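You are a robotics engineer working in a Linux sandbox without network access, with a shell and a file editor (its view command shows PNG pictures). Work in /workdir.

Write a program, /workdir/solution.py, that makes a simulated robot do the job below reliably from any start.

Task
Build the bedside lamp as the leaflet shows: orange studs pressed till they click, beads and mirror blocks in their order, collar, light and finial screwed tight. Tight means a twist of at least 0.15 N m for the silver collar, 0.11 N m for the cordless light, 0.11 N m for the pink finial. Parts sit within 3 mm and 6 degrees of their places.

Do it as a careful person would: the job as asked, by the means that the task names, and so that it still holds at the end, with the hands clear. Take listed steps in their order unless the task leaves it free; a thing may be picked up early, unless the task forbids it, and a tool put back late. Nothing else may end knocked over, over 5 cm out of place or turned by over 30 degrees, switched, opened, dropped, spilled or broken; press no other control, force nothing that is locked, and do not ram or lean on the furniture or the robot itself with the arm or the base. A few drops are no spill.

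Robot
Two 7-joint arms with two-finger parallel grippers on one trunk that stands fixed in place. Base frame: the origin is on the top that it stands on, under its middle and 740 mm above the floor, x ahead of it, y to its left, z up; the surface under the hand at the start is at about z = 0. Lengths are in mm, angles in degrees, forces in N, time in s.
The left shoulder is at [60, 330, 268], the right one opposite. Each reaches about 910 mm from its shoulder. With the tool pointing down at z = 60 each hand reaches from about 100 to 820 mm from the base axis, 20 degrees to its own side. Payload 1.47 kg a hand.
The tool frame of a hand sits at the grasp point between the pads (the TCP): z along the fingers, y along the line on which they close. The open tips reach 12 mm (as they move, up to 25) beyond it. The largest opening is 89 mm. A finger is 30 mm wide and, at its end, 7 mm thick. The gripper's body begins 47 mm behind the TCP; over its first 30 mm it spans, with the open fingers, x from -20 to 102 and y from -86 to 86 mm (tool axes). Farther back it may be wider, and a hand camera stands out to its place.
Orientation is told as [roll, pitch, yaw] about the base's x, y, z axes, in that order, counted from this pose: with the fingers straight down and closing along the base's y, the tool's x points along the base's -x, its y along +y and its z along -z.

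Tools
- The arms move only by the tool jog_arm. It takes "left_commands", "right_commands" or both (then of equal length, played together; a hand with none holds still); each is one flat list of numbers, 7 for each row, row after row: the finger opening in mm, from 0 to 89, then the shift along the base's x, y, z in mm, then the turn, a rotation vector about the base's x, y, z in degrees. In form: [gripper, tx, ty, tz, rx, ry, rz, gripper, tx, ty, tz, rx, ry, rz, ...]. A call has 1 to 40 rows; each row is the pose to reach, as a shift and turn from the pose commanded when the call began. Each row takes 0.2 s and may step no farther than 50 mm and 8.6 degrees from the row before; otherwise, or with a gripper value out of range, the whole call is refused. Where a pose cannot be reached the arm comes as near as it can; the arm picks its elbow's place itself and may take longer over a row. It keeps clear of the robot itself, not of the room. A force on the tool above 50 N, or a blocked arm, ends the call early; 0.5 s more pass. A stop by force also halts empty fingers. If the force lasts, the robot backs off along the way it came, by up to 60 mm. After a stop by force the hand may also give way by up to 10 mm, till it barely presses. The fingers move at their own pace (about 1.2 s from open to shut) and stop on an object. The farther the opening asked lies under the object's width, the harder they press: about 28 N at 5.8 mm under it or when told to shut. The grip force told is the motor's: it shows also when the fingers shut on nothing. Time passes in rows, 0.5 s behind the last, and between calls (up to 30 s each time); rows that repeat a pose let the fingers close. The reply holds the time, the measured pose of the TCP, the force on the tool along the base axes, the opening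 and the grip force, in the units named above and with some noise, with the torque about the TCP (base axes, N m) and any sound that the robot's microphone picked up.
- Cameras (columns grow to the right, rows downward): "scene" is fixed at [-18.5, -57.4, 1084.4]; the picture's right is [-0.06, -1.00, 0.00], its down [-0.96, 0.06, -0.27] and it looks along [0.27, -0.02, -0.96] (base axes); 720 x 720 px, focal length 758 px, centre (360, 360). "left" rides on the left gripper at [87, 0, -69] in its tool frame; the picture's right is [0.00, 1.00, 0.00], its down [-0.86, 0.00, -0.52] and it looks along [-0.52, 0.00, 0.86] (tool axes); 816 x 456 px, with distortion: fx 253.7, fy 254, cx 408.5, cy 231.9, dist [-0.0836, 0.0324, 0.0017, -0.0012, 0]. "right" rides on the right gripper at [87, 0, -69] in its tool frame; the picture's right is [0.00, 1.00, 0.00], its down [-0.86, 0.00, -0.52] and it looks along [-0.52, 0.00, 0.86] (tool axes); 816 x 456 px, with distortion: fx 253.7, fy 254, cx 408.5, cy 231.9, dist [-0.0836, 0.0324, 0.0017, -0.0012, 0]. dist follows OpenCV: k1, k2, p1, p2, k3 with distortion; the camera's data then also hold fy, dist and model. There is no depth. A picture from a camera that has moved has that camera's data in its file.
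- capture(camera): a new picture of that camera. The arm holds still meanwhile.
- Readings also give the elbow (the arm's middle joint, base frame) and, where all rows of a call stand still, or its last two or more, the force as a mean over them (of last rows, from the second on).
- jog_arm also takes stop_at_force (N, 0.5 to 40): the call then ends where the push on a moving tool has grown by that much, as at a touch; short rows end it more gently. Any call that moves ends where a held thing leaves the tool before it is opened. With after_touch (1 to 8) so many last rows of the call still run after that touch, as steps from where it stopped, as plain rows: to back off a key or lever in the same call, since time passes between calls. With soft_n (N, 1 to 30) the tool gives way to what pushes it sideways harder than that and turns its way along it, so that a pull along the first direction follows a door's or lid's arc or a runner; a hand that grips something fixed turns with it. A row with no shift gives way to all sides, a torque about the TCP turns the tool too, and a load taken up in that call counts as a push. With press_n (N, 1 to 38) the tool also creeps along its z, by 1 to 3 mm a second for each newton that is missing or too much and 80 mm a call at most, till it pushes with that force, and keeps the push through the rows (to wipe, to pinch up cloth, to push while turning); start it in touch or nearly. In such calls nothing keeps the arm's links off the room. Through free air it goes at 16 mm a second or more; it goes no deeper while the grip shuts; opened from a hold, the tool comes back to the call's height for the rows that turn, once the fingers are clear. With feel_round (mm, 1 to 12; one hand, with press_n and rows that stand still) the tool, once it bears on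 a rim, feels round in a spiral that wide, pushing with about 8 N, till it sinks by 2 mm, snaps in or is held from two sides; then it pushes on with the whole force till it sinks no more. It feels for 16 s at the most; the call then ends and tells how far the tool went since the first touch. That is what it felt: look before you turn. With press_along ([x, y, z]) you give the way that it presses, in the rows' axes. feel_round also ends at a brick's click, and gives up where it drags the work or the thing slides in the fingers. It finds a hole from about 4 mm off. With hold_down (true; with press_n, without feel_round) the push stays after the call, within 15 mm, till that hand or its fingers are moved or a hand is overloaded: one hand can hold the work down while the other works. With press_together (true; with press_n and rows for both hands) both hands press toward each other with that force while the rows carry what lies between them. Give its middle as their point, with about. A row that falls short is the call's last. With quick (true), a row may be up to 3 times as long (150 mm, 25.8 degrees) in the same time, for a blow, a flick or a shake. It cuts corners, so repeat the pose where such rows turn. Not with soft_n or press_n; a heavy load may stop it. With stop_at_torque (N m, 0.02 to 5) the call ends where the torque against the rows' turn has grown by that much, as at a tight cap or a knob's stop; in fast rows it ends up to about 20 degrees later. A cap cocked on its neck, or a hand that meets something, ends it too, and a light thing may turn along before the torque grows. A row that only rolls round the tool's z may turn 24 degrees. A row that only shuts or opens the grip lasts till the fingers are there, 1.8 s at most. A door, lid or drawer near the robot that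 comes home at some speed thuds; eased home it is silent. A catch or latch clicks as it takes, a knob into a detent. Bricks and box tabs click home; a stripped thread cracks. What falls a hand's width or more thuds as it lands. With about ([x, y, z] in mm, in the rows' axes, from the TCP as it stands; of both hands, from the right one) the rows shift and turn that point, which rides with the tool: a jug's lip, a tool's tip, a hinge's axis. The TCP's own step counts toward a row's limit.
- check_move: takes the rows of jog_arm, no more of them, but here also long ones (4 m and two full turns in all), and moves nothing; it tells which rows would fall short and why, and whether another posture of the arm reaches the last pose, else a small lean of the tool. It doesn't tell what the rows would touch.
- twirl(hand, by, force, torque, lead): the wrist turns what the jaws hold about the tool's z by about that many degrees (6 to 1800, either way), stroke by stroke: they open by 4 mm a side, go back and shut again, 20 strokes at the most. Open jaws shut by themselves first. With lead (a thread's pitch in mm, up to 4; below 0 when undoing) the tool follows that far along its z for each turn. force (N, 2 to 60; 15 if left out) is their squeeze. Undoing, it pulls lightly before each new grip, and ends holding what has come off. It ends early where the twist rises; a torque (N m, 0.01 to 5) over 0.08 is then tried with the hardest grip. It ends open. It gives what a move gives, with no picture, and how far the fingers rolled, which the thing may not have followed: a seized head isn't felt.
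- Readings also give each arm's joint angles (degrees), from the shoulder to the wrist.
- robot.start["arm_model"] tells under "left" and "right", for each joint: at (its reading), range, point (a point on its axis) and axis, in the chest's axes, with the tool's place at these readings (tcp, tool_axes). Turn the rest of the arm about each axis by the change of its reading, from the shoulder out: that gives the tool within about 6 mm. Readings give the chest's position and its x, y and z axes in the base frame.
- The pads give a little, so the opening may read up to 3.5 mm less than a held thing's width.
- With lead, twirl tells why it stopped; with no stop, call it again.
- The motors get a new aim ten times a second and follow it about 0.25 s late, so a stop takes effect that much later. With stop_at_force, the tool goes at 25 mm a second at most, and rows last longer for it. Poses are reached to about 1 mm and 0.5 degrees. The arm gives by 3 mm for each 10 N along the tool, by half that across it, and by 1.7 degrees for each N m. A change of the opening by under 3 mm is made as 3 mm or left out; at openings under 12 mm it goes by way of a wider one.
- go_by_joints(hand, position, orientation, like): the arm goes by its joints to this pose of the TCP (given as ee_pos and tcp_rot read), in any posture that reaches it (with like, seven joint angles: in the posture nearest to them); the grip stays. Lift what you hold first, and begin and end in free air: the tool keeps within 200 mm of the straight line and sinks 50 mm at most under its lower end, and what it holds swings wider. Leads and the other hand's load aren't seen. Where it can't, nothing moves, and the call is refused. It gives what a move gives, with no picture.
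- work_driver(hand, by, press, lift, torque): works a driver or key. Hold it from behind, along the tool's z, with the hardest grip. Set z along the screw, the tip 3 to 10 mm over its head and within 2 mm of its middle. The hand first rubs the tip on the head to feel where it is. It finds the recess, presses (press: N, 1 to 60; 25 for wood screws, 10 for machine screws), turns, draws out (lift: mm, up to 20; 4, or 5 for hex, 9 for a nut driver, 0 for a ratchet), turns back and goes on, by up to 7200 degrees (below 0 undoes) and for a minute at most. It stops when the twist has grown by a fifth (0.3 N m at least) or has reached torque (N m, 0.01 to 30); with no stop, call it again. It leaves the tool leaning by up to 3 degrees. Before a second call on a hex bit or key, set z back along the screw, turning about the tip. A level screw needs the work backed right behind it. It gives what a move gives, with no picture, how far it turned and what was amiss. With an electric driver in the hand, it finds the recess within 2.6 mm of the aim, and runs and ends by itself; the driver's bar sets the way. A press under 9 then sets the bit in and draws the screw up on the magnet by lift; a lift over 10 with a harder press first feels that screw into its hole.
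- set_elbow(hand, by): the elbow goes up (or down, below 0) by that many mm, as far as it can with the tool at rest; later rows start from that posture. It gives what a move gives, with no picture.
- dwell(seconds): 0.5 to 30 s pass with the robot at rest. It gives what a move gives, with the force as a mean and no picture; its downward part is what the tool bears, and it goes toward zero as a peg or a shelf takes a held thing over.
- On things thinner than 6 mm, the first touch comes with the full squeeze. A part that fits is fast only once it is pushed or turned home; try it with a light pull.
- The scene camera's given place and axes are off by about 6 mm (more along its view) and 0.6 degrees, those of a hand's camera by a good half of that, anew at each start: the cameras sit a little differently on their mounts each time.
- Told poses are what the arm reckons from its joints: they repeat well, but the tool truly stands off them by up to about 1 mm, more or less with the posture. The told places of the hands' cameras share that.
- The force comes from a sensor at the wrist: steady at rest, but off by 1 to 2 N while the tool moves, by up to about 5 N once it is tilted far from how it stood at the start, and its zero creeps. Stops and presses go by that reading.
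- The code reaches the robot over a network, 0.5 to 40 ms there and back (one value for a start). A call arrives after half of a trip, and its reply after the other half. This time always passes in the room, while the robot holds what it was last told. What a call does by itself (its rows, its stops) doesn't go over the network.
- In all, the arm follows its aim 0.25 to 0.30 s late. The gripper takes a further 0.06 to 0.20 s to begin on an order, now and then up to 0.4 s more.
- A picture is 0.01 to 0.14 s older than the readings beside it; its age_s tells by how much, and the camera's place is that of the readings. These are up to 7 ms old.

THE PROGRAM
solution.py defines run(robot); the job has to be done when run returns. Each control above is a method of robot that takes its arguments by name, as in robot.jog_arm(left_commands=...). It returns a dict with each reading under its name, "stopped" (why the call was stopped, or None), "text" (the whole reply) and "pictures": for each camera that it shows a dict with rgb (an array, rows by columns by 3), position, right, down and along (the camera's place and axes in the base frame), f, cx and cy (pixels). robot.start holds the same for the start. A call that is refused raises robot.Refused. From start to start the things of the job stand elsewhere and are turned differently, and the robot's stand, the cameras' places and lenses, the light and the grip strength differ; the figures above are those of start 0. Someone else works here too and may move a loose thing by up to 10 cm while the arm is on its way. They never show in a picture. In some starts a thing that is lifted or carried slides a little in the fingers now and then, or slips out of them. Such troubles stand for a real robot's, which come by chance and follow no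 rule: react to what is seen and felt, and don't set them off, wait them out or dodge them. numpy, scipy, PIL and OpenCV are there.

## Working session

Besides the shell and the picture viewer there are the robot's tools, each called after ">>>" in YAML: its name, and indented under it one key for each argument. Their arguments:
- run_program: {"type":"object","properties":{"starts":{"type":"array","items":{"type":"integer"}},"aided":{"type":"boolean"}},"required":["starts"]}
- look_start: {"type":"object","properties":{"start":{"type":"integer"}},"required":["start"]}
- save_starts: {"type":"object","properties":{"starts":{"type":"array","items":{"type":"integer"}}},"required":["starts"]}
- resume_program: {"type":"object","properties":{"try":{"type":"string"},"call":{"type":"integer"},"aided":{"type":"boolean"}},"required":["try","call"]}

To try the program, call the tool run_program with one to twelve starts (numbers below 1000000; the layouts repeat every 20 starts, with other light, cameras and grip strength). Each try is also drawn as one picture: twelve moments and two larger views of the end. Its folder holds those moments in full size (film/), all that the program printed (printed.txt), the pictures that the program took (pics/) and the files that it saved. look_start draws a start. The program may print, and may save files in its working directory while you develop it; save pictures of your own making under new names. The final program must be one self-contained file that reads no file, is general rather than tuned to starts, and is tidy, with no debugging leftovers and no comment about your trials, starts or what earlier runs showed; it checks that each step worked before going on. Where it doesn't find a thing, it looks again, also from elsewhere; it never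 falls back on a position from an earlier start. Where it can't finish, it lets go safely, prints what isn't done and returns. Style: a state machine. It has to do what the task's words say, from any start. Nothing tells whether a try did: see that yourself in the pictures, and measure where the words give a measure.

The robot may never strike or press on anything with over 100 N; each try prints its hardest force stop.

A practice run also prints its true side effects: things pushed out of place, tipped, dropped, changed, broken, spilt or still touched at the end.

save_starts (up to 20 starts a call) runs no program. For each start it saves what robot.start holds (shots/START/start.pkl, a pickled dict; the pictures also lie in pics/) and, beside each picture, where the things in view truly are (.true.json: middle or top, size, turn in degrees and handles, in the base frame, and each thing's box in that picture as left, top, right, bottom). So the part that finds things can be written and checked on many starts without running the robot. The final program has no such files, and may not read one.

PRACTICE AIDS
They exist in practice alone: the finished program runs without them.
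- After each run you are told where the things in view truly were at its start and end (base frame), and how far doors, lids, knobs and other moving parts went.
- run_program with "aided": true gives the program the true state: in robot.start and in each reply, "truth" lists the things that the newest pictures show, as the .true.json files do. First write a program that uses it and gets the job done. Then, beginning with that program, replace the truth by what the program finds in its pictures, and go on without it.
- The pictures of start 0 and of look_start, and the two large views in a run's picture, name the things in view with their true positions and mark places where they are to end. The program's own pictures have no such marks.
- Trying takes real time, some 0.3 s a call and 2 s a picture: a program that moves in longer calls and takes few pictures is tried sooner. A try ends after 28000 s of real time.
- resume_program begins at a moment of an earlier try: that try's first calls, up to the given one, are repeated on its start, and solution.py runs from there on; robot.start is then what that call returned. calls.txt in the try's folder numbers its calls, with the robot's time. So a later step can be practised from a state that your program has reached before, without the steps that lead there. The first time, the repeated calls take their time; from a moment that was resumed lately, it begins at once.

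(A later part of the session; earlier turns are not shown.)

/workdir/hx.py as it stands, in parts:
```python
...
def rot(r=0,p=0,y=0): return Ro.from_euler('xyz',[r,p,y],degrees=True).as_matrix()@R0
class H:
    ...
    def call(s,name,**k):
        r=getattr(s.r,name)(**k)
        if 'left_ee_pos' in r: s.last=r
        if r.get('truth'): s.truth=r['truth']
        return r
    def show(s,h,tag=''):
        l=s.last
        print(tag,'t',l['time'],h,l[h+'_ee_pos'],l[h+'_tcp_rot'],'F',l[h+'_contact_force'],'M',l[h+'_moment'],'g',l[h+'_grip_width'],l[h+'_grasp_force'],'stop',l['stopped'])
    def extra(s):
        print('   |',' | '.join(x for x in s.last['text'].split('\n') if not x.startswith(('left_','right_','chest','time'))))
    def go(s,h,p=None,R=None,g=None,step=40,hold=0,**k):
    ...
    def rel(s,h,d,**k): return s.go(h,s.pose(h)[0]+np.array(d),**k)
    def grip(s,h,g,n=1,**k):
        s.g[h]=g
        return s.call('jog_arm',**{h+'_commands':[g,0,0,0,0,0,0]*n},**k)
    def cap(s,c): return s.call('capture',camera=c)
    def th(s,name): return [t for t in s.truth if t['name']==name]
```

>>> run_program:
  starts: [0]

```text
start 0: the program ran to its end; ended at 51 s after 42 calls; force stops 0; side effects: none; picture: runs/004_start0/film.png
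truly, at the start (base frame, mm): lamp base middle [392.0, -53.0, 93.0], turned -45.0 degrees; black bead middle [271.0, 321.0, 17.0], turned -154.0 degrees; mirror block middle [439.0, 188.0, 24.0], turned -124.0 degrees; pink bead middle [218.0, -6.0, 17.0], turned 21.0 degrees; mirror block middle [324.0, 130.0, 24.0], turned 0.0 degrees; blue bead middle [183.0, -154.0, 13.0], turned -90.0 degrees; mirror block middle [390.0, 95.0, 24.0], turned 177.0 degrees; black bead middle [403.0, 266.0, 17.0], turned -40.0 degrees; lamp shade middle [391.0, -424.0, 51.0], turned -146.0 degrees; orange gem stud middle [282.0, -274.0, 19.0], turned 90.0 degrees; orange gem stud middle [173.0, 20.0, 9.0], turned 35.0 degrees; orange gem stud middle [296.0, 23.0, 19.0], turned -5.0 degrees; orange gem stud middle [358.0, -184.0, 19.0], turned -32.0 degrees; silver collar middle [217.0, -451.0, 22.0], turned 150.0 degrees; cordless light middle [472.0, -186.0, 31.0], turned 170.0 degrees; pink finial middle [369.0, 185.0, 21.0], turned -119.0 degrees
truly, at the end (base frame, mm): lamp base middle [392.0, -53.0, 93.0], turned -45.0 degrees; black bead middle [271.0, 321.0, 17.0], turned -154.0 degrees; mirror block middle [439.0, 188.0, 24.0], turned -124.0 degrees; pink bead middle [218.0, -6.0, 17.0], turned 21.0 degrees; mirror block middle [324.0, 130.0, 24.0], turned 0.0 degrees; blue bead middle [183.0, -154.0, 13.0], turned -90.0 degrees; mirror block middle [390.0, 95.0, 24.0], turned 177.0 degrees; black bead middle [403.0, 266.0, 17.0], turned -40.0 degrees; lamp shade middle [391.0, -424.0, 51.0], turned -146.0 degrees; orange gem stud middle [282.0, -274.0, 19.0], turned 90.0 degrees; orange gem stud middle [173.0, 20.0, 9.0], turned 35.0 degrees; orange gem stud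 middle [296.0, 23.0, 19.0], turned -5.0 degrees; orange gem stud middle [358.0, -184.0, 19.0], turned -32.0 degrees; silver collar middle [217.0, -451.0, 22.0], turned 150.0 degrees; cordless light middle [472.0, -186.0, 31.0], turned 170.0 degrees; pink finial middle [369.0, 185.0, 21.0], turned -119.0 degrees
 t 4.5 right [301.9, -274.6, 50.1] [0.1, 0.1, 0.0] F [0.0, 0.0, 0.2] M [0.0, 0.0, 0.0] g 88.8 0.0 stop None
 t 9.5 right [237.5, -451.0, 55.6] [-0.2, 0.1, 0.2] F [0.4, -0.3, 0.0] M [0.02, 0.05, 0.01] g 88.8 0.0 stop None
 t 13.8 right [390.5, -424.3, 120.1] [-0.1, -0.3, 0.0] F [0.2, 0.0, -0.4] M [0.0, 0.02, 0.0] g 88.8 0.0 stop None
 t 18.5 right [470.8, -186.7, 80.2] [0.0, 0.0, 0.2] F [0.2, -0.2, 0.2] M [0.03, 0.03, 0.0] g 88.8 0.0 stop None
 t 24.2 right [238.0, -6.0, 50.4] [-0.2, -0.2, -0.1] F [0.1, 0.1, -0.3] M [0.01, 0.01, 0.0] g 88.8 0.0 stop None
 t 28.3 right [391.5, -53.1, 200.6] [0.2, -0.3, 0.0] F [-0.2, -0.3, 0.0] M [0.04, -0.04, -0.01] g 88.8 0.0 stop None
 t 31.6 right [331.2, -52.7, 79.7] [0.0, 0.3, 0.0] F [-0.2, -0.2, -0.1] M [0.04, -0.04, -0.01] g 88.8 0.0 stop None
 t 40.1 left [334.0, 129.0, 59.8] [0.0, 0.0, 0.0] F [0.1, -0.2, -0.1] M [0.04, 0.01, 0.01] g 88.8 0.1 stop None
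 t 44.4 left [388.4, 185.1, 60.3] [0.1, 0.0, 0.1] F [0.1, 0.2, -0.1] M [-0.03, 0.01, 0.01] g 88.8 0.0 stop None
 t 49.3 left [290.5, 320.5, 49.9] [0.0, 0.2, 0.1] F [0.1, 0.0, -0.1] M [0.0, 0.01, 0.01] g 88.8 0.0 stop None
```

```bash
cd /workdir; cat > mont.py <<'E'
import sys,cv2,numpy as np,glob
# usage: mont.py out cols scale x0,y0,x1,y1|all files...
out,cols,sc,box=sys.argv[1],int(sys.argv[2]),float(sys.argv[3]),sys.argv[4]
ims=[]
for f in sys.argv[5:]:
    im=cv2.imread(f)
    if box!='all':
        x0,y0,x1,y1=map(int,box.split(',')); im=im[y0:y1,x0:x1]
    im=cv2.resize(im,None,fx=sc,fy=sc,interpolation=cv2.INTER_CUBIC if sc>1 else cv2.INTER_AREA)
    cv2.putText(im,f.split('/')[-1][:-4],(3,14),0,0.5,(0,255,255),1); ims.append(im)
h=max(i.shape[0] for i in ims); w=max(i.shape[1] for i in ims)
ims=[np.pad(i,((0,h-i.shape[0]),(0,w-i.shape[1]),(0,0))) for i in ims]
while len(ims)%cols: ims.append(np.zeros_like(ims[0]))
cv2.imwrite(out,np.vstack([np.hstack(ims[i:i+cols]) for i in range(0,len(ims),cols)]))
E
ls runs/004_start0/pics/*.png; F=$(ls runs/004_start0/pics/0*.png | grep -v /000_); python3 mont.py /tmp/a.png 2 1 all $(echo $F | cut -d' ' -f1,3,6,7); python3 mont.py /tmp/b.png 3 2 290,90,530,300 $(echo $F | cut -d' ' -f1,2,3,4,5,6,8,9,10)
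```

```text
runs/004_start0/pics/000_left.png
runs/004_start0/pics/000_right.png
runs/004_start0/pics/000_scene.png
runs/004_start0/pics/004_right.png
runs/004_start0/pics/009_right.png
runs/004_start0/pics/014_right.png
runs/004_start0/pics/019_right.png
runs/004_start0/pics/024_right.png
runs/004_start0/pics/028_right.png
runs/004_start0/pics/033_right.png
runs/004_start0/pics/039_left.png
runs/004_start0/pics/044_left.png
runs/004_start0/pics/049_left.png
```

View /tmp/a.png

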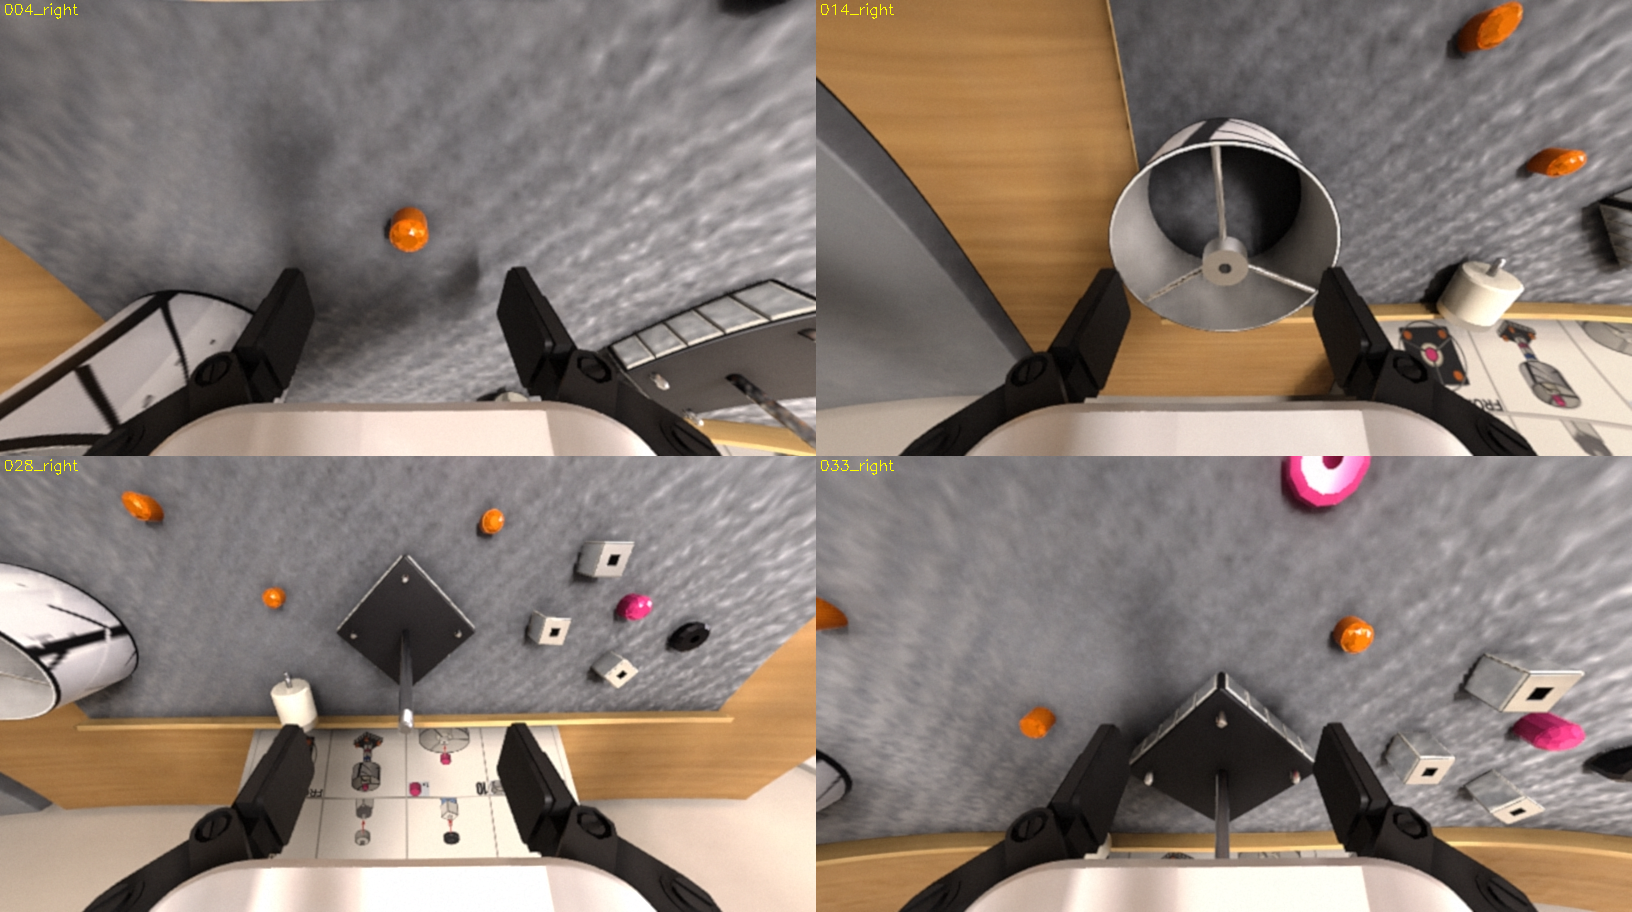

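View /tmp/b.png

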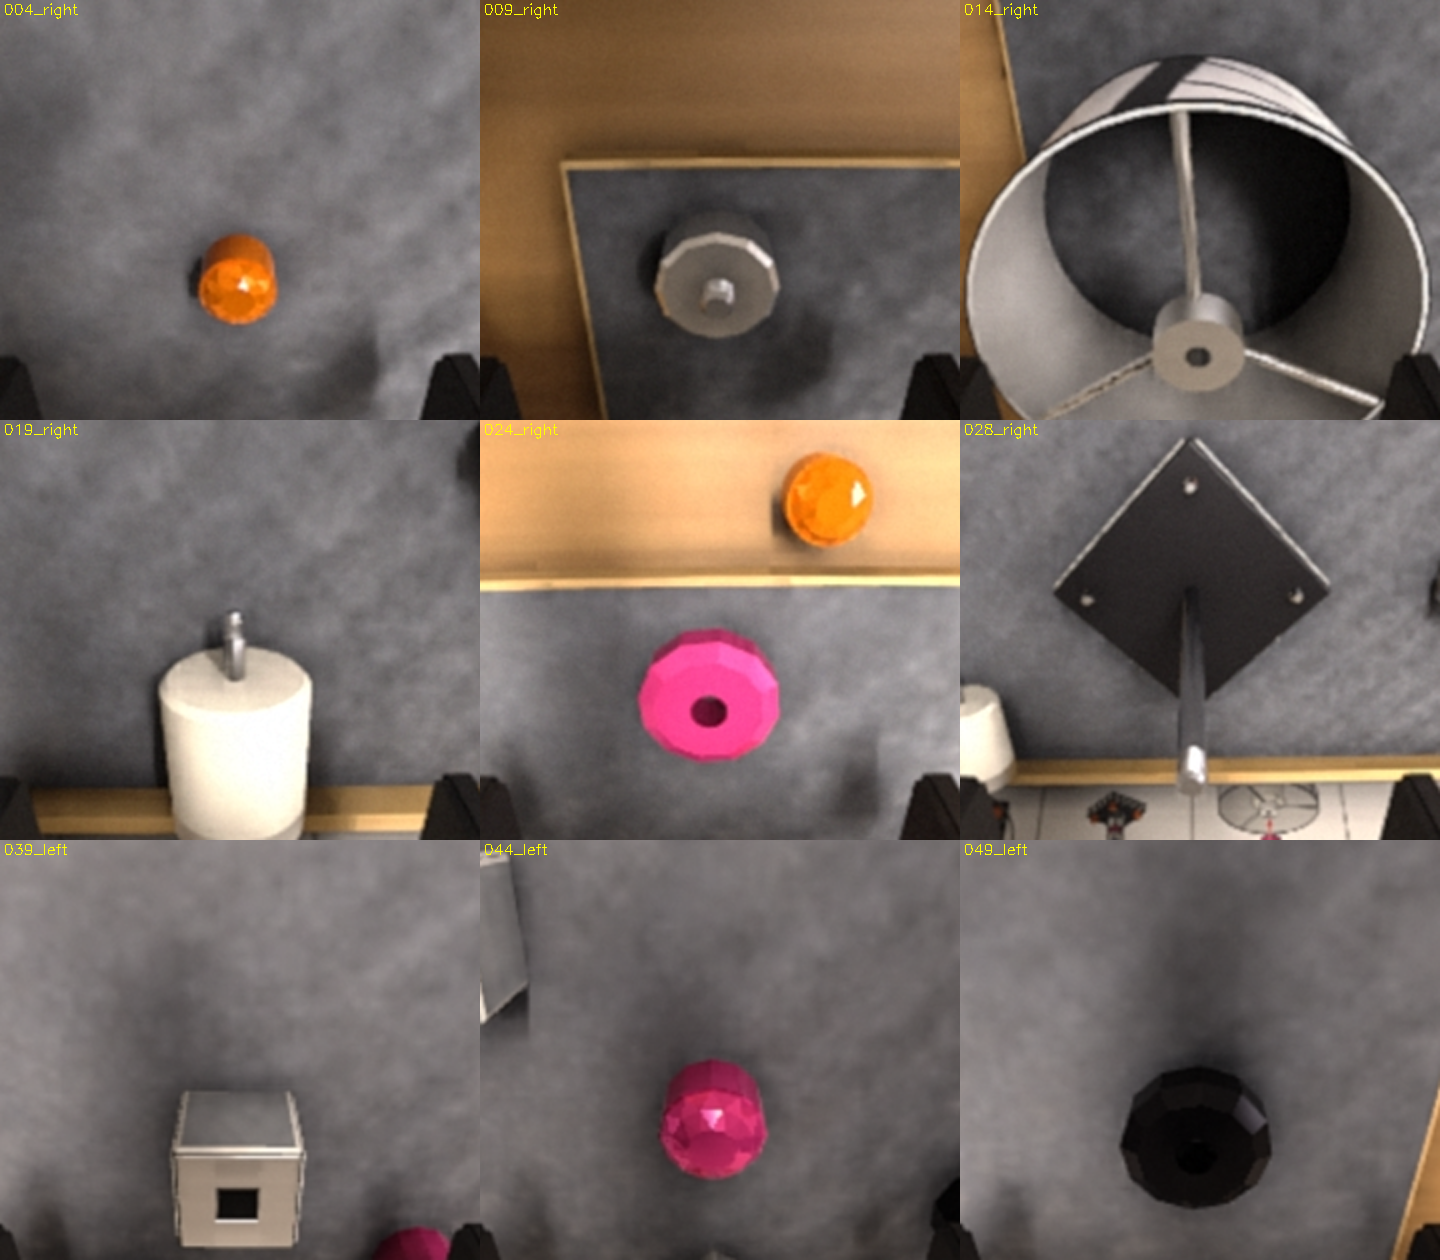

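```bash
cd /workdir; cat > cam.py <<'E'
import numpy as np, cv2, json
class Cam:
    def __init__(s,d,rgb=None):
        s.p=np.array(d['position'],float); M=np.array([d['right'],d['down'],d['along']],float)
        u,_,v=np.linalg.svd(M); s.R=u@v
        s.K=np.array([[d['f'],0,d['cx']],[0,d.get('fy',d['f']),d['cy']],[0,0,1.]]); s.D=np.array(d.get('dist',[0]*5),float)
        s.rgb=d.get('rgb') if rgb is None else rgb
    def proj(s,P):
        q=(np.asarray(P,float)-s.p)@s.R.T; x=q[...,0]/q[...,2]; y=q[...,1]/q[...,2]; r=x*x+y*y; k1,k2,p1,p2,k3=s.D
        g=1+k1*r+k2*r*r
        return np.stack([s.K[0,0]*(x*g+2*p1*x*y+p2*(r+2*x*x))+s.K[0,2],s.K[1,1]*(y*g+p1*(r+2*y*y)+2*p2*x*y)+s.K[1,2]],-1)
    def ray(s,uv):
        n=cv2.undistortPointsIter(np.array(uv,float).reshape(-1,1,2),s.K,s.D,None,None,(3,40,1e-9)).reshape(-1,2)
        return np.c_[n,np.ones(len(n))]@s.R
    def onz(s,uv,z):
        d=s.ray(uv); return s.p+d*((z-s.p[2])/d[:,2])[:,None]
    def plane(s,o,a,b,ha,hb,res):
        i=np.arange(-hb,hb,res); j=np.arange(-ha,ha,res)
        P=np.array(o)+j[None,:,None]*np.array(a)+i[:,None,None]*np.array(b)
        uv=s.proj(P).astype(np.float32); return cv2.remap(s.rgb,uv[...,0],uv[...,1],cv2.INTER_CUBIC)
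def load(f):
    f=f.replace('.png','')
    return Cam(json.load(open(f+'.json')),cv2.imread(f+'.png')[...,::-1].copy())
E
cat > solution.py <<'E'
import sys; sys.path.insert(0,'/workdir')
from hx import *
def run(robot):
    h=H(robot)
    h.go('left',[380,300,280])
    def at(hand,target,R,dist):
        al=R@np.array([-.5172,0,.8558]); c=np.array(target)-al*dist
        return c-R@np.array([87,0,-69.])
    # camera level with the post's tip, from two sides
    for yaw in (-45,0):
        R=rot(0,-59,yaw); p=at('right',[392,-53,165],R,60); p=p+np.array([0,0,0])
        h.go('right',[p[0]-60,p[1],300],R); h.go('right',p+[0,0,70],R); h.go('right',p,R,hold=1); h.cap('right'); h.show('right'); h.rel('right',[0,0,100])
    R=rot(0,-50,-45); p=at('right',[392,-53,60],R,150)
    print(p)
E
```

```text
(no output)
```

>>> run_program:
  starts: [0]

```text
start 0: the program ran to its end; ended at 13 s after 11 calls; force stops 0; side effects: none; picture: runs/005_start0/film.png
truly, at the start (base frame, mm): lamp base middle [392.0, -53.0, 93.0], turned -45.0 degrees; black bead middle [271.0, 321.0, 17.0], turned -154.0 degrees; mirror block middle [439.0, 188.0, 24.0], turned -124.0 degrees; pink bead middle [218.0, -6.0, 17.0], turned 21.0 degrees; mirror block middle [324.0, 130.0, 24.0], turned 0.0 degrees; blue bead middle [183.0, -154.0, 13.0], turned -90.0 degrees; mirror block middle [390.0, 95.0, 24.0], turned 177.0 degrees; black bead middle [403.0, 266.0, 17.0], turned -40.0 degrees; lamp shade middle [391.0, -424.0, 51.0], turned -146.0 degrees; orange gem stud middle [282.0, -274.0, 19.0], turned 90.0 degrees; orange gem stud middle [173.0, 20.0, 9.0], turned 35.0 degrees; orange gem stud middle [296.0, 23.0, 19.0], turned -5.0 degrees; orange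 gem stud middle [358.0, -184.0, 19.0], turned -32.0 degrees; silver collar middle [217.0, -451.0, 22.0], turned 150.0 degrees; cordless light middle [472.0, -186.0, 31.0], turned 170.0 degrees; pink finial middle [369.0, 185.0, 21.0], turned -119.0 degrees
truly, at the end (base frame, mm): lamp base middle [392.0, -53.0, 93.0], turned -45.0 degrees; black bead middle [271.0, 321.0, 17.0], turned -154.0 degrees; mirror block middle [439.0, 188.0, 24.0], turned -124.0 degrees; pink bead middle [218.0, -6.0, 17.0], turned 21.0 degrees; mirror block middle [324.0, 130.0, 24.0], turned 0.0 degrees; blue bead middle [183.0, -154.0, 13.0], turned -90.0 degrees; mirror block middle [390.0, 95.0, 24.0], turned 177.0 degrees; black bead middle [403.0, 266.0, 17.0], turned -40.0 degrees; lamp shade middle [391.0, -424.0, 51.0], turned -146.0 degrees; orange gem stud middle [282.0, -274.0, 19.0], turned 90.0 degrees; orange gem stud middle [173.0, 20.0, 9.0], turned 35.0 degrees; orange gem stud middle [296.0, 23.0, 19.0], turned -5.0 degrees; orange gem stud middle [358.0, -184.0, 19.0], turned -32.0 degrees; cordless light middle [472.0, -186.0, 31.0], turned 170.0 degrees; pink finial middle [369.0, 185.0, 21.0], turned -119.0 degrees; leaflet middle [627.0, -55.0, 133.0], turned -90.0 degrees
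 t 6.5 right [423.1, -84.1, 203.8] [-0.3, -59.1, -44.5] F [0.1, -0.1, 0.1] M [0.01, 0.01, 0.01] g 88.8 0.0 stop None
 t 11.6 right [435.2, -53.6, 203.7] [-0.1, -58.7, -0.1] F [-0.3, -0.2, 0.6] M [0.02, 0.05, 0.02] g 88.8 0.1 stop None
[364.12231564 -25.12231564 105.37843904]
```

```bash
cd /workdir; python3 - <<'E'
from cam import *
import glob
fs=sorted(f for f in glob.glob('runs/005_start0/pics/0*.png') if '/000_' not in f); print(fs)
out=[]
for f,y in zip(fs,(-45,0)):
    c=load(f); a=np.array([np.sin(np.radians(y)),-np.cos(np.radians(y)),0])
    im=c.plane([392,-53,160],a,[0,0,-1],20,25,0.1).copy()
    for z in range(140,185,5): cv2.putText(im,str(z),(0,int((185-z)*10)),0,.4,(255,0,0)); cv2.line(im,(0,int((185-z)*10)),(60,int((185-z)*10)),(255,0,0))
    for x in range(-10,11,2): cv2.line(im,(200+x*10,480),(200+x*10,500),(255,0,0))
    out.append(im)
c=load('runs/004_start0/pics/028_right.png')
s=np.sqrt(.5)
out.append(c.plane([392,-53,30],[s,s,0],[s,-s,0],62.5,62.5,.25))
top=np.hstack(out)
c=load(fs[0]); 
bot=np.zeros((456,top.shape[1],3),np.uint8); bot[:,:816]=c.rgb
c=load('shots/19/pics/000_scene.png')
bot[:,816:]=cv2.resize(c.rgb[250:478,122:364],None,fx=2,fy=2,interpolation=cv2.INTER_CUBIC)
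cv2.imwrite('/tmp/a.png',np.vstack([top,bot])[...,::-1])
E
```

```text
['runs/005_start0/pics/006_right.png', 'runs/005_start0/pics/012_right.png']
```

View /tmp/a.png

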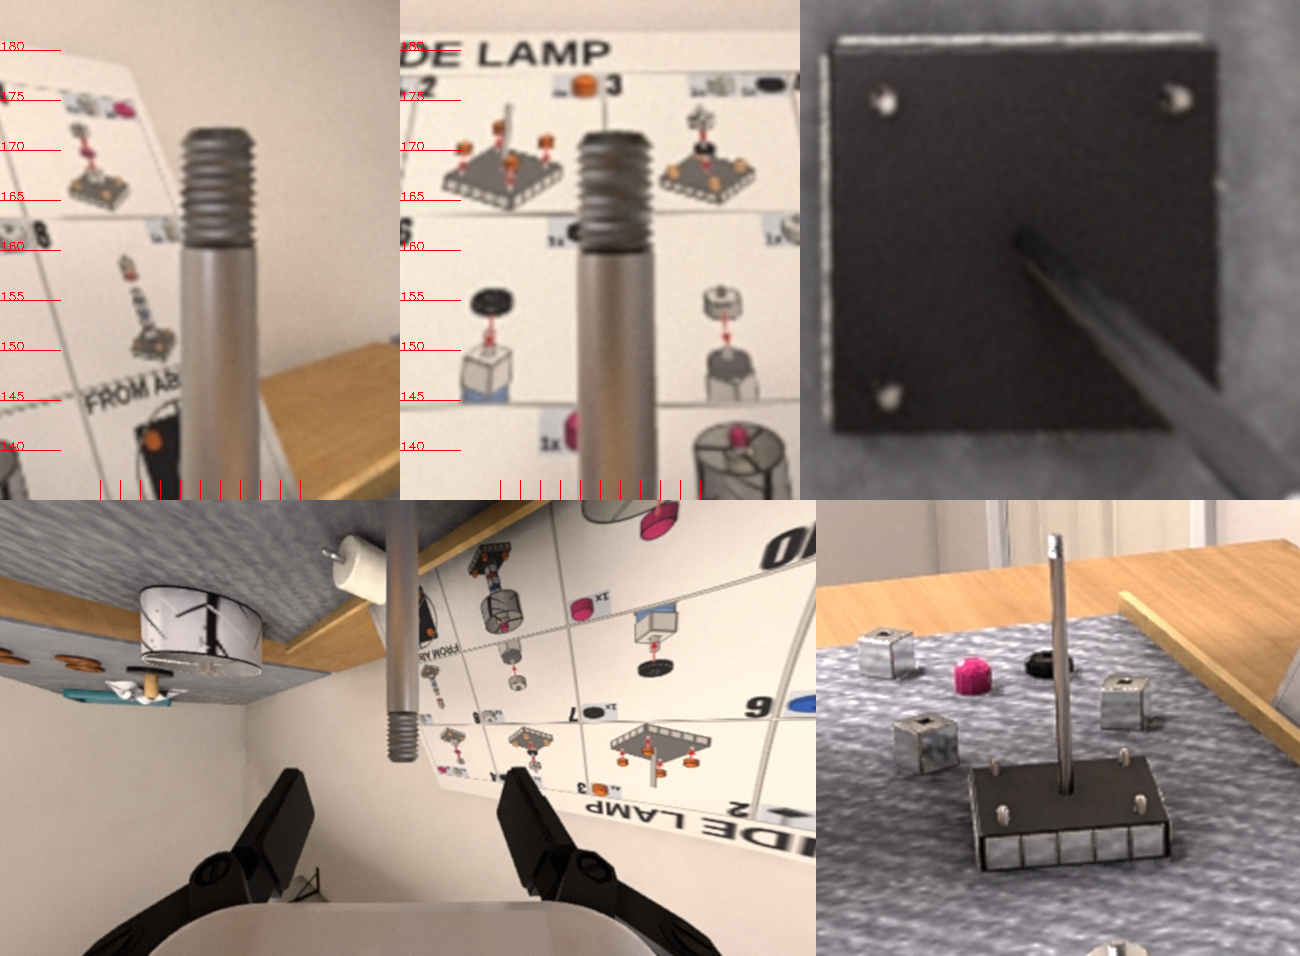

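```bash
cd /workdir
cat > solution.py <<'E'
import sys; sys.path.insert(0,'/workdir')
from hx import *
def run(robot):
    h=H(robot); a='right'
    h.go('left',[380,350,280])
    def pick(p,yaw,w,zs=10):
        R=rot(0,0,yaw)
        h.go(a,[p[0],p[1],230],R,g=w+20); h.go(a,[p[0],p[1],zs+45],R,hold=1); h.go(a,[p[0],p[1],zs+28],R,hold=1,step=10); h.grip(a,w-8); h.show(a,'grip'); h.extra()
        h.go(a,[p[0],p[1],230],R)
    pick([282,-274],0,18)
    h.go(a,[335,-53,230]); h.go(a,[335,-53,90],rot()); h.go(a,[341,-53,74],rot(),hold=1);h.go(a,[341,-53,74],rot(),hold=1); h.cap(a); h.show(a,'hover')
    for i in range(14):
        h.grip(a,10,n=1) if 0 else None
        h.call('jog_arm',right_commands=[10,0,0,-1.5,0,0,0]*3); h.show(a,'step'); h.extra()
        if h.last['right_contact_force'][2]>38: break
    h.cap(a); print(h.th('orange gem stud'),h.th('lamp base'))
    h.grip(a,35); h.rel(a,[-10,0,30]); h.cap(a); h.rel(a,[0,0,150])
    pick([358,-184],45,18)
    R=rot(0,0,70)
    h.go(a,[392,-110,230],R); h.go(a,[392,-110,90],R); h.go(a,[394.5,-104,74],R,hold=1);h.go(a,[394.5,-104,74],R,hold=1); h.cap(a); h.show(a,'hover')
    h.rel(a,[0,0,-20],stop_at_force=3,step=2); h.show(a,'touch'); h.extra()
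    h.grip(a,10,n=10,press_n=25,feel_round=4); h.show(a,'feel'); h.extra()
    h.cap(a); print(h.th('orange gem stud'),h.th('lamp base'))
    h.grip(a,35); h.rel(a,[0,-10,30]); h.cap(a); h.rel(a,[0,0,150])
    print('\n'*2000)
E
cat > pr.sh <<'E'
#!/bin/bash
# print the last run's output without blank lines
d=$(ls -d /workdir/runs/* | tail -1); [ -n "$1" ] && d=$(ls -d /workdir/runs/$1*|tail -1)
echo $d; grep -v '^\s*$' $d/printed.txt | sed "s/ | right joints allow a turn about the tool's z of: \[[^]]*\]//; s/left joints allow a turn about the tool's z of: \[[^]]*\]//; s/right joints allow a turn about the tool's z of: \[[^]]*\]//" | grep -v '^\s*|\s*$' | cut -c1-${2:-330}
E
chmod +x pr.sh
```

```text
(no output)
```

>>> run_program:
  starts: [0]
  aided: true

```text
start 0: the program ran to its end; ended at 52 s after 40 calls; force stops 2, the hardest at 50 N; side effects: none; picture: runs/006_start0/film.png
truly, at the start (base frame, mm): lamp base middle [392.0, -53.0, 93.0], turned -45.0 degrees; black bead middle [271.0, 321.0, 17.0], turned -154.0 degrees; mirror block middle [439.0, 188.0, 24.0], turned -124.0 degrees; pink bead middle [218.0, -6.0, 17.0], turned 21.0 degrees; mirror block middle [324.0, 130.0, 24.0], turned 0.0 degrees; blue bead middle [183.0, -154.0, 13.0], turned -90.0 degrees; mirror block middle [390.0, 95.0, 24.0], turned 177.0 degrees; black bead middle [403.0, 266.0, 17.0], turned -40.0 degrees; lamp shade middle [391.0, -424.0, 51.0], turned -146.0 degrees; orange gem stud middle [282.0, -274.0, 19.0], turned 90.0 degrees; orange gem stud middle [173.0, 20.0, 9.0], turned 35.0 degrees; orange gem stud middle [296.0, 23.0, 19.0], turned -5.0 degrees; orange gem stud middle [358.0, -184.0, 19.0], turned -32.0 degrees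; silver collar middle [217.0, -451.0, 22.0], turned 150.0 degrees; cordless light middle [472.0, -186.0, 31.0], turned 170.0 degrees; pink finial middle [369.0, 185.0, 21.0], turned -119.0 degrees
truly, at the end (base frame, mm): lamp base middle [393.0, -51.0, 93.0], turned -46.0 degrees; black bead middle [271.0, 321.0, 17.0], turned -154.0 degrees; mirror block middle [439.0, 188.0, 24.0], turned -124.0 degrees; pink bead middle [218.0, -6.0, 17.0], turned 21.0 degrees; mirror block middle [324.0, 130.0, 24.0], turned 0.0 degrees; blue bead middle [183.0, -154.0, 13.0], turned -90.0 degrees; mirror block middle [390.0, 95.0, 24.0], turned 177.0 degrees; black bead middle [403.0, 266.0, 17.0], turned -40.0 degrees; lamp shade middle [391.0, -424.0, 51.0], turned -146.0 degrees; orange gem stud middle [346.0, -38.0, 41.0], turned 95.0 degrees; orange gem stud middle [173.0, 20.0, 9.0], turned 35.0 degrees; orange gem stud middle [296.0, 23.0, 19.0], turned -5.0 degrees; orange gem stud middle [392.0, -102.0, 41.0], turned -2.0 degrees; silver collar middle [217.0, -451.0, 22.0], turned 150.0 degrees; cordless light middle [472.0, -178.0, 29.0], turned 91.0 degrees; pink finial middle [369.0, 185.0, 21.0], turned -119.0 degrees
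e': [18.0, 18.0, 18.0], 'yaw': 35.0, 'tilt': 0, 'foot_top_z': [0.0, 18.0]}, {'name': 'orange gem stud', 'centre': [296.0, 23.0, 19.0], 'size': [18.0, 18.0, 18.0], 'yaw': -5.0, 'tilt': 0, 'foot_top_z': [10.0, 28.0]}, {'name': 'orange gem stud', 'centre': [392.0, -102.0, 41.0], 'size': [18.0, 18.0, 18.0], 'yaw': -2.0, 'tilt': 0, 'foot_top_z': [32.0, 50.0]}] [{'name': 'lamp base', 'centre': [393.0, -51.0, 93.0], 'size': [100.0, 100.0, 167.0], 'yaw': -46.0, 'tilt': 0, 'foot_top_z': [10.0, 177.0]}]
```

```bash
cd /workdir; ./pr.sh
```

```text
/workdir/runs/006_start0
grip t 7.6 right [281.9, -274.5, 38.4] [0.0, 0.2, 0.0] F [0.3, -0.3, -0.1] M [0.02, 0.04, 0.0] g 18.1 21.6 stop None
  
hover t 14.4 right [342.1, -46.5, 81.5] [0.9, -3.5, 0.3] F [-13.3, -0.3, 17.6] M [-0.03, -2.02, -0.06] g 18.1 20.9 stop None
step t 15.6 right [341.7, -46.4, 81.4] [1.2, -3.5, 0.3] F [-13.6, -1.1, 20.0] M [0.06, -2.16, -0.08] g 18.1 21.8 stop None
   | stops so far: 2, the hardest at 50 N
step t 16.8 right [342.8, -45.2, 81.1] [1.6, -3.9, 0.1] F [-13.6, -3.3, 24.1] M [0.14, -2.36, -0.12] g 18.1 21.3 stop None
   | stops so far: 2, the hardest at 50 N
step t 18.0 right [343.2, -45.0, 80.9] [1.8, -4.1, 0.1] F [-14.3, -3.7, 26.2] M [0.18, -2.52, -0.15] g 18.1 21.1 stop None
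   | stops so far: 2, the hardest at 50 N
step t 19.1 right [343.9, -43.8, 81.1] [2.2, -4.3, -0.3] F [-14.4, -4.0, 29.2] M [0.2, -2.64, -0.24] g 18.1 22.0 stop None
   | stops so far: 2, the hardest at 50 N
step t 20.3 right [344.0, -42.3, 81.2] [2.9, -4.4, -0.7] F [-14.4, -6.6, 33.6] M [0.34, -2.89, -0.24] g 18.1 21.3 stop None
   | stops so far: 2, the hardest at 50 N
step t 21.5 right [344.2, -41.8, 81.1] [3.2, -4.5, -0.7] F [-15.1, -7.1, 36.0] M [0.36, -3.08, -0.42] g 18.1 21.1 stop None
   | stops so far: 2, the hardest at 50 N
step t 22.6 right [344.2, -40.9, 80.8] [3.8, -4.6, -0.9] F [-14.0, -9.7, 40.8] M [0.48, -3.17, -0.42] g 18.1 21.8 stop None
   | stops so far: 2, the hardest at 50 N
[{'name': 'orange gem stud', 'centre': [345.0, -39.0, 61.0], 'size': [18.0, 18.0, 18.0], 'yaw': 90.0, 'tilt': 6, 'foot_top_z': [51.0, 71.0]}, {'name': 'orange gem stud', 'centre': [173.0, 20.0, 9.0], 'size': [18.0, 18.0, 18.0], 'yaw': 35.0, 'tilt': 0, 'foot_top_z': [0.0, 18.0]}, {'name': 'orange gem stud', 'centre': [296.0, 23.0
grip t 32.2 right [358.0, -184.4, 38.1] [0.1, -0.1, 44.7] F [-0.1, -0.2, 0.0] M [0.04, 0.0, -0.01] g 17.2 18.5 stop None
   | stops so far: 2, the hardest at 50 N
hover t 38.6 right [394.1, -103.5, 74.3] [0.3, 0.1, 69.9] F [0.2, -0.3, -0.3] M [0.04, 0.03, -0.01] g 17.2 18.6 stop None
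touch t 40.1 right [394.4, -103.6, 68.7] [0.3, 0.1, 69.9] F [-0.1, 0.0, 0.3] M [0.02, -0.02, 0.01] g 17.2 17.8 stop stopped in row 5 (right hand): the force on the tool changed by as much as was asked; the commanded pose now lies on the row's line, as far along as the tool got
   | stops so far: 2, the hardest at 50 N | stopped in row 5 (right hand): the force on the tool changed by as much as was asked; the commanded pose now lies on the row's line, as far along as the tool got
feel t 48.3 right [391.0, -100.8, 58.1] [0.6, 0.1, 66.4] F [1.3, 0.9, -1.8] M [0.02, -0.04, 0.01] g 16.4 17.0 stop stopped in row 10 (right hand): it sank and bears again, or is held from two sides; the commanded pose is now the measured one
   | the right tool went since the first touch: [-3.7, 2.5, -10.5] | heard: snap | stops so far: 2, the hardest at 50 N | stopped in row 10 (right hand): it sank and bears again, or is held from two sides; the commanded pose is now the measured one
[{'name': 'orange gem stud', 'centre': [346.0, -38.0, 41.0], 'size': [18.0, 18.0, 18.0], 'yaw': 95.0, 'tilt': 0, 'foot_top_z': [32.0, 50.0]}, {'name': 'orange gem stud', 'centre': [173.0, 20.0, 9.0], 'size': [18.0, 18.0, 18.0], 'yaw': 35.0, 'tilt': 0, 'foot_top_z': [0.0, 18.0]}, {'name': 'orange gem stud', 'centre': [296.0, 23.0
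```

```bash
cd /workdir; python3 - <<'E'
import cv2,numpy as np
a=cv2.imread('shots/13/pics/000_scene.png')[40:260,300:520]
b=cv2.imread('shots/5/pics/000_scene.png')[0:180,280:440]
c=cv2.imread('shots/19/pics/000_scene.png')[0:180,100:380]
r=lambda i:cv2.resize(i,None,fx=600/i.shape[0],fy=600/i.shape[0],interpolation=cv2.INTER_CUBIC)
cv2.imwrite('/tmp/a.png',np.hstack([r(a),r(b)]))
print(cv2.imread('runs/006_start0/film.png').shape, cv2.imread('runs/006_start0/film/00_0s.png').shape)
E
ls runs/006_start0/film
```

```text
(1000, 1280, 3) (400, 640, 3)
00_0s.png
01_5s.png
02_11s.png
03_11s.png
04_17s.png
05_23s.png
06_28s.png
07_34s.png
08_40s.png
09_40s.png
10_48s.png
11_52s.png
```

View /tmp/a.png

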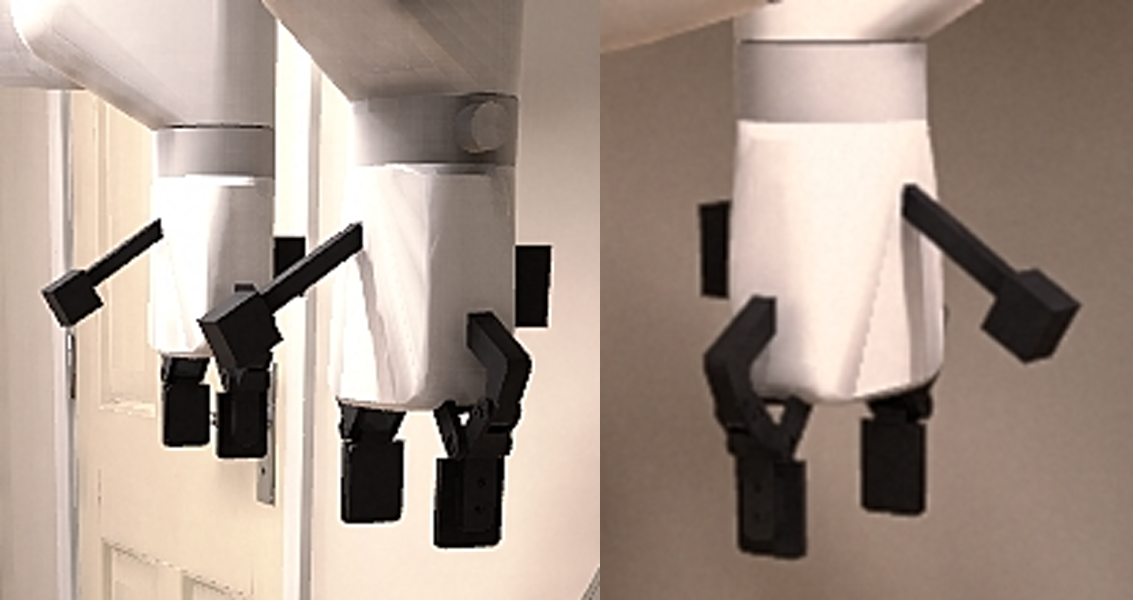

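View /workdir/runs/006_start0/film.png

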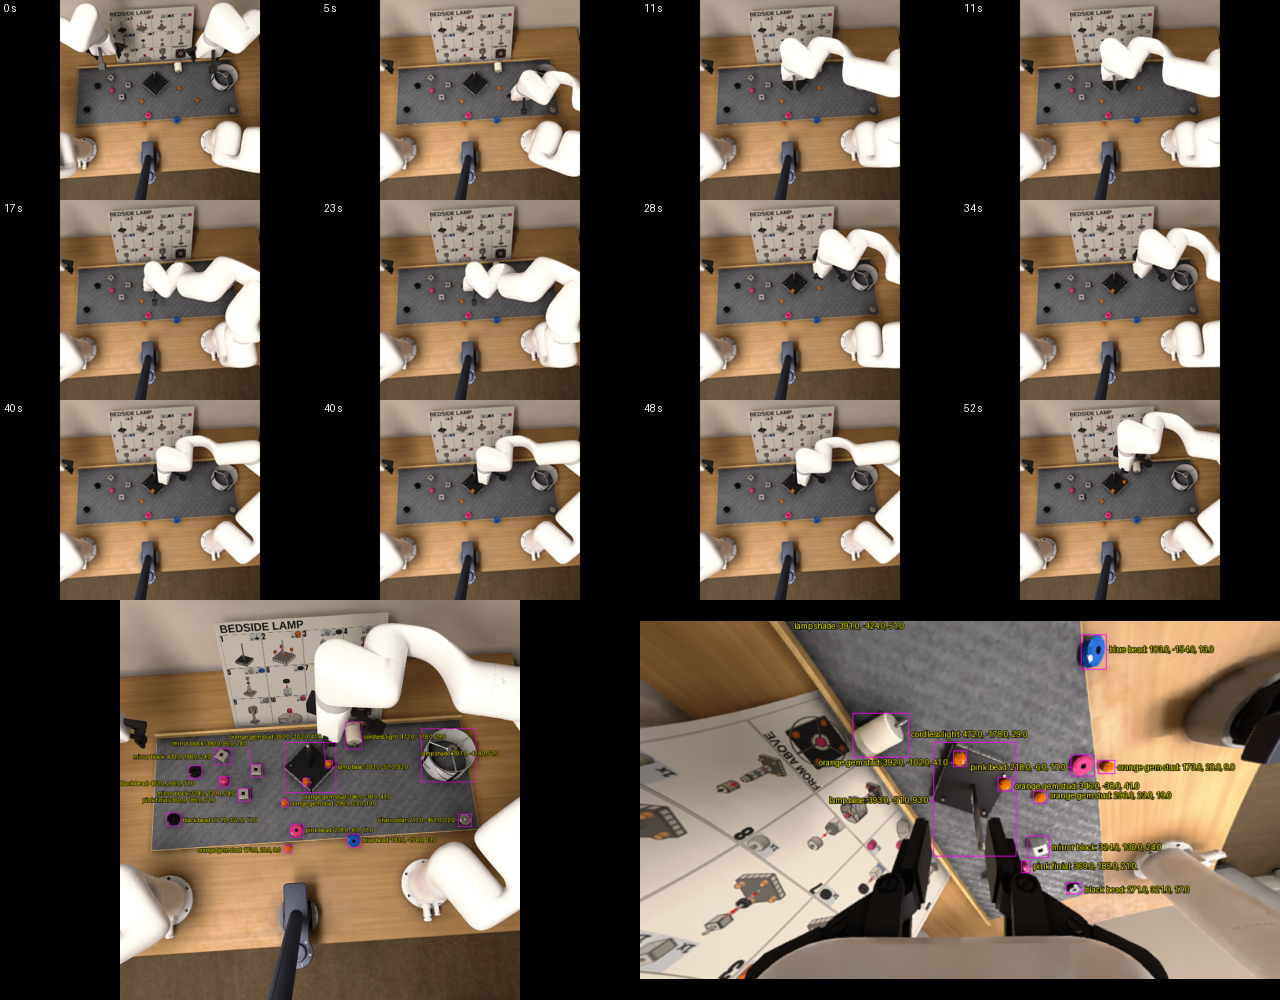

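```bash
cd /workdir; cat > solution.py <<'E'
import sys; sys.path.insert(0,'/workdir')
from hx import *
def run(robot):
    h=H(robot)
    def at(target,R,dist):
        al=R@np.array([-.5172,0,.8558]); c=np.array(target)-al*dist
        return c-R@np.array([87,0,-69.])
    h.go('left',[330,190,150],rot(),hold=1)
    R=rot(0,-59,90); p=at([330,190,270],R,330); print(p)
    h.go('right',[330,-200,320],rot(0,0,60));h.go('right',p,R,hold=1); h.show('right')
    for yaw,g in ((0,89),(-90,89),(-90,18),(0,18),(-45,18),(90,40)):
        r=h.go('left',[330,190,150],rot(0,0,yaw),g=g,hold=6); h.show('left'); h.cap('right')
    h.go('left',[330,350,300],rot(),g=89)
    R=rot(0,-59,0)
    h.go('right',[330,-200,320],rot(0,0,0))
    for p,R in (([150,-200,260],rot(0,-35,100)),([260,-60,260],rot(0,-20,-90)),([260,-60,260],rot(0,-20,-170))):
        h.go('right',p,R,hold=1); h.show('right'); h.cap('right')
        h.go('right',[300,-150,300],rot(0,0,0 if p[0]<200 else -90))
    print('\n'*2000)
E
```

```text
(no output)
```

>>> run_program:
  starts: [0]

```text
start 0: the program ran to its end; ended at 47 s after 26 calls; force stops 0; side effects: none; picture: runs/007_start0/film.png
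truly, at the start (base frame, mm): lamp base middle [392.0, -53.0, 93.0], turned -45.0 degrees; black bead middle [271.0, 321.0, 17.0], turned -154.0 degrees; mirror block middle [439.0, 188.0, 24.0], turned -124.0 degrees; pink bead middle [218.0, -6.0, 17.0], turned 21.0 degrees; mirror block middle [324.0, 130.0, 24.0], turned 0.0 degrees; blue bead middle [183.0, -154.0, 13.0], turned -90.0 degrees; mirror block middle [390.0, 95.0, 24.0], turned 177.0 degrees; black bead middle [403.0, 266.0, 17.0], turned -40.0 degrees; lamp shade middle [391.0, -424.0, 51.0], turned -146.0 degrees; orange gem stud middle [282.0, -274.0, 19.0], turned 90.0 degrees; orange gem stud middle [173.0, 20.0, 9.0], turned 35.0 degrees; orange gem stud middle [296.0, 23.0, 19.0], turned -5.0 degrees; orange gem stud middle [358.0, -184.0, 19.0], turned -32.0 degrees; silver collar middle [217.0, -451.0, 22.0], turned 150.0 degrees; cordless light middle [472.0, -186.0, 31.0], turned 170.0 degrees; pink finial middle [369.0, 185.0, 21.0], turned -119.0 degrees
truly, at the end (base frame, mm): lamp base middle [392.0, -53.0, 93.0], turned -45.0 degrees; black bead middle [271.0, 321.0, 17.0], turned -154.0 degrees; mirror block middle [439.0, 188.0, 24.0], turned -124.0 degrees; pink bead middle [218.0, -6.0, 17.0], turned 21.0 degrees; mirror block middle [324.0, 130.0, 24.0], turned 0.0 degrees; blue bead middle [183.0, -154.0, 13.0], turned -90.0 degrees; mirror block middle [390.0, 95.0, 24.0], turned 177.0 degrees; black bead middle [403.0, 266.0, 17.0], turned -40.0 degrees; lamp shade middle [391.0, -424.0, 51.0], turned -146.0 degrees; orange gem stud middle [282.0, -274.0, 19.0], turned 90.0 degrees; orange gem stud middle [173.0, 20.0, 9.0], turned 35.0 degrees; orange gem stud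 middle [296.0, 23.0, 19.0], turned -5.0 degrees; orange gem stud middle [358.0, -184.0, 19.0], turned -32.0 degrees; silver collar middle [217.0, -451.0, 22.0], turned 150.0 degrees; cordless light middle [472.0, -186.0, 31.0], turned 170.0 degrees; pink finial middle [369.0, 185.0, 21.0], turned -119.0 degrees
 0.0] g 17.6 0.1 stop None
 t 24.8 left [330.1, 189.9, 149.9] [0.1, -0.2, 90.0] F [-0.1, 0.0, 0.0] M [0.0, -0.01, 0.0] g 39.7 0.0 stop None
 t 33.7 right [181.2, -198.8, 271.3] [4.8, -29.8, 80.4] F [-0.2, -0.1, -0.8] M [0.06, -0.02, -0.02] g 88.8 0.1 stop None
 t 39.7 right [259.4, -60.5, 260.3] [-0.1, -19.8, -89.8] F [0.1, -0.3, -0.1] M [0.03, 0.02, 0.0] g 88.8 0.1 stop None
 t 43.8 right [260.6, -59.1, 259.6] [0.3, -20.1, -170.5] F [0.2, -0.4, -0.6] M [0.03, 0.05, -0.01] g 88.8 0.1 stop None
```

```bash
cd /workdir; ./pr.sh; python3 - <<'E'
from cam import *
import glob
d=sorted(glob.glob('runs/*'))[-1]
fs=sorted(f for f in glob.glob(d+'/pics/0*.png') if '/000_' not in f); print(fs)
out=[]
for f in fs[:6]:
    c=load(f)
    im=c.plane([330,190,250],[1,0,0],[0,0,-1],125,140,0.5).copy()
    for z in range(-20,240,20): y=int((240-z)*2); cv2.putText(im,str(z),(0,y),0,.4,(255,0,0)); cv2.line(im,(0,y),(500,y),(255,0,0) if z==0 else (0,160,255))
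    for x in range(-100,101,20): cv2.line(im,(250+x*2,0),(250+x*2,560),(255,0,0) if x==0 else (0,160,255))
    out.append(im)
cv2.imwrite('/tmp/a.png',np.vstack([np.hstack(out[:3]),np.hstack(out[3:])])[...,::-1])
E
```

```text
/workdir/runs/007_start0
[330.         -36.02782827 308.19200467]
 t 6.2 right [329.2, -60.4, 310.3] [3.3, -49.8, 82.7] F [-0.1, -0.2, -0.3] M [0.08, -0.02, -0.02] g 88.8 0.1 stop None
 t 8.1 left [329.9, 190.2, 149.9] [0.1, 0.0, 0.1] F [-0.2, 0.3, -0.2] M [-0.06, -0.03, 0.01] g 88.8 0.0 stop None
 t 11.2 left [329.6, 188.8, 150.0] [0.0, 0.0, -87.3] F [0.0, 0.0, 0.1] M [0.0, 0.01, 0.0] g 88.8 0.0 stop None
 t 12.6 left [328.7, 187.8, 152.2] [0.0, 0.2, -87.8] F [-0.1, 0.0, 0.0] M [-0.01, -0.03, 0.0] g 17.6 0.1 stop None
 t 16.6 left [329.9, 190.0, 149.6] [-0.1, 0.3, -0.1] F [0.2, 0.0, -0.1] M [0.0, 0.02, 0.0] g 17.6 0.0 stop None
 t 19.6 left [330.0, 190.4, 150.0] [-0.2, 0.0, -44.8] F [0.1, 0.0, -0.2] M [-0.01, 0.01, 0.0] g 17.6 0.1 stop None
 t 24.8 left [330.1, 189.9, 149.9] [0.1, -0.2, 90.0] F [-0.1, 0.0, 0.0] M [0.0, -0.01, 0.0] g 39.7 0.0 stop None
 t 33.7 right [181.2, -198.8, 271.3] [4.8, -29.8, 80.4] F [-0.2, -0.1, -0.8] M [0.06, -0.02, -0.02] g 88.8 0.1 stop None
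 t 39.7 right [259.4, -60.5, 260.3] [-0.1, -19.8, -89.8] F [0.1, -0.3, -0.1] M [0.03, 0.02, 0.0] g 88.8 0.1 stop None
 t 43.8 right [260.6, -59.1, 259.6] [0.3, -20.1, -170.5] F [0.2, -0.4, -0.6] M [0.03, 0.05, -0.01] g 88.8 0.1 stop None
['runs/007_start0/pics/006_right.png', 'runs/007_start0/pics/009_right.png', 'runs/007_start0/pics/011_right.png', 'runs/007_start0/pics/014_right.png', 'runs/007_start0/pics/016_right.png', 'runs/007_start0/pics/019_right.png', 'runs/007_start0/pics/024_right.png', 'runs/007_start0/pics/028_right.png', 'runs/007_start0/pics/032_right.png']
```

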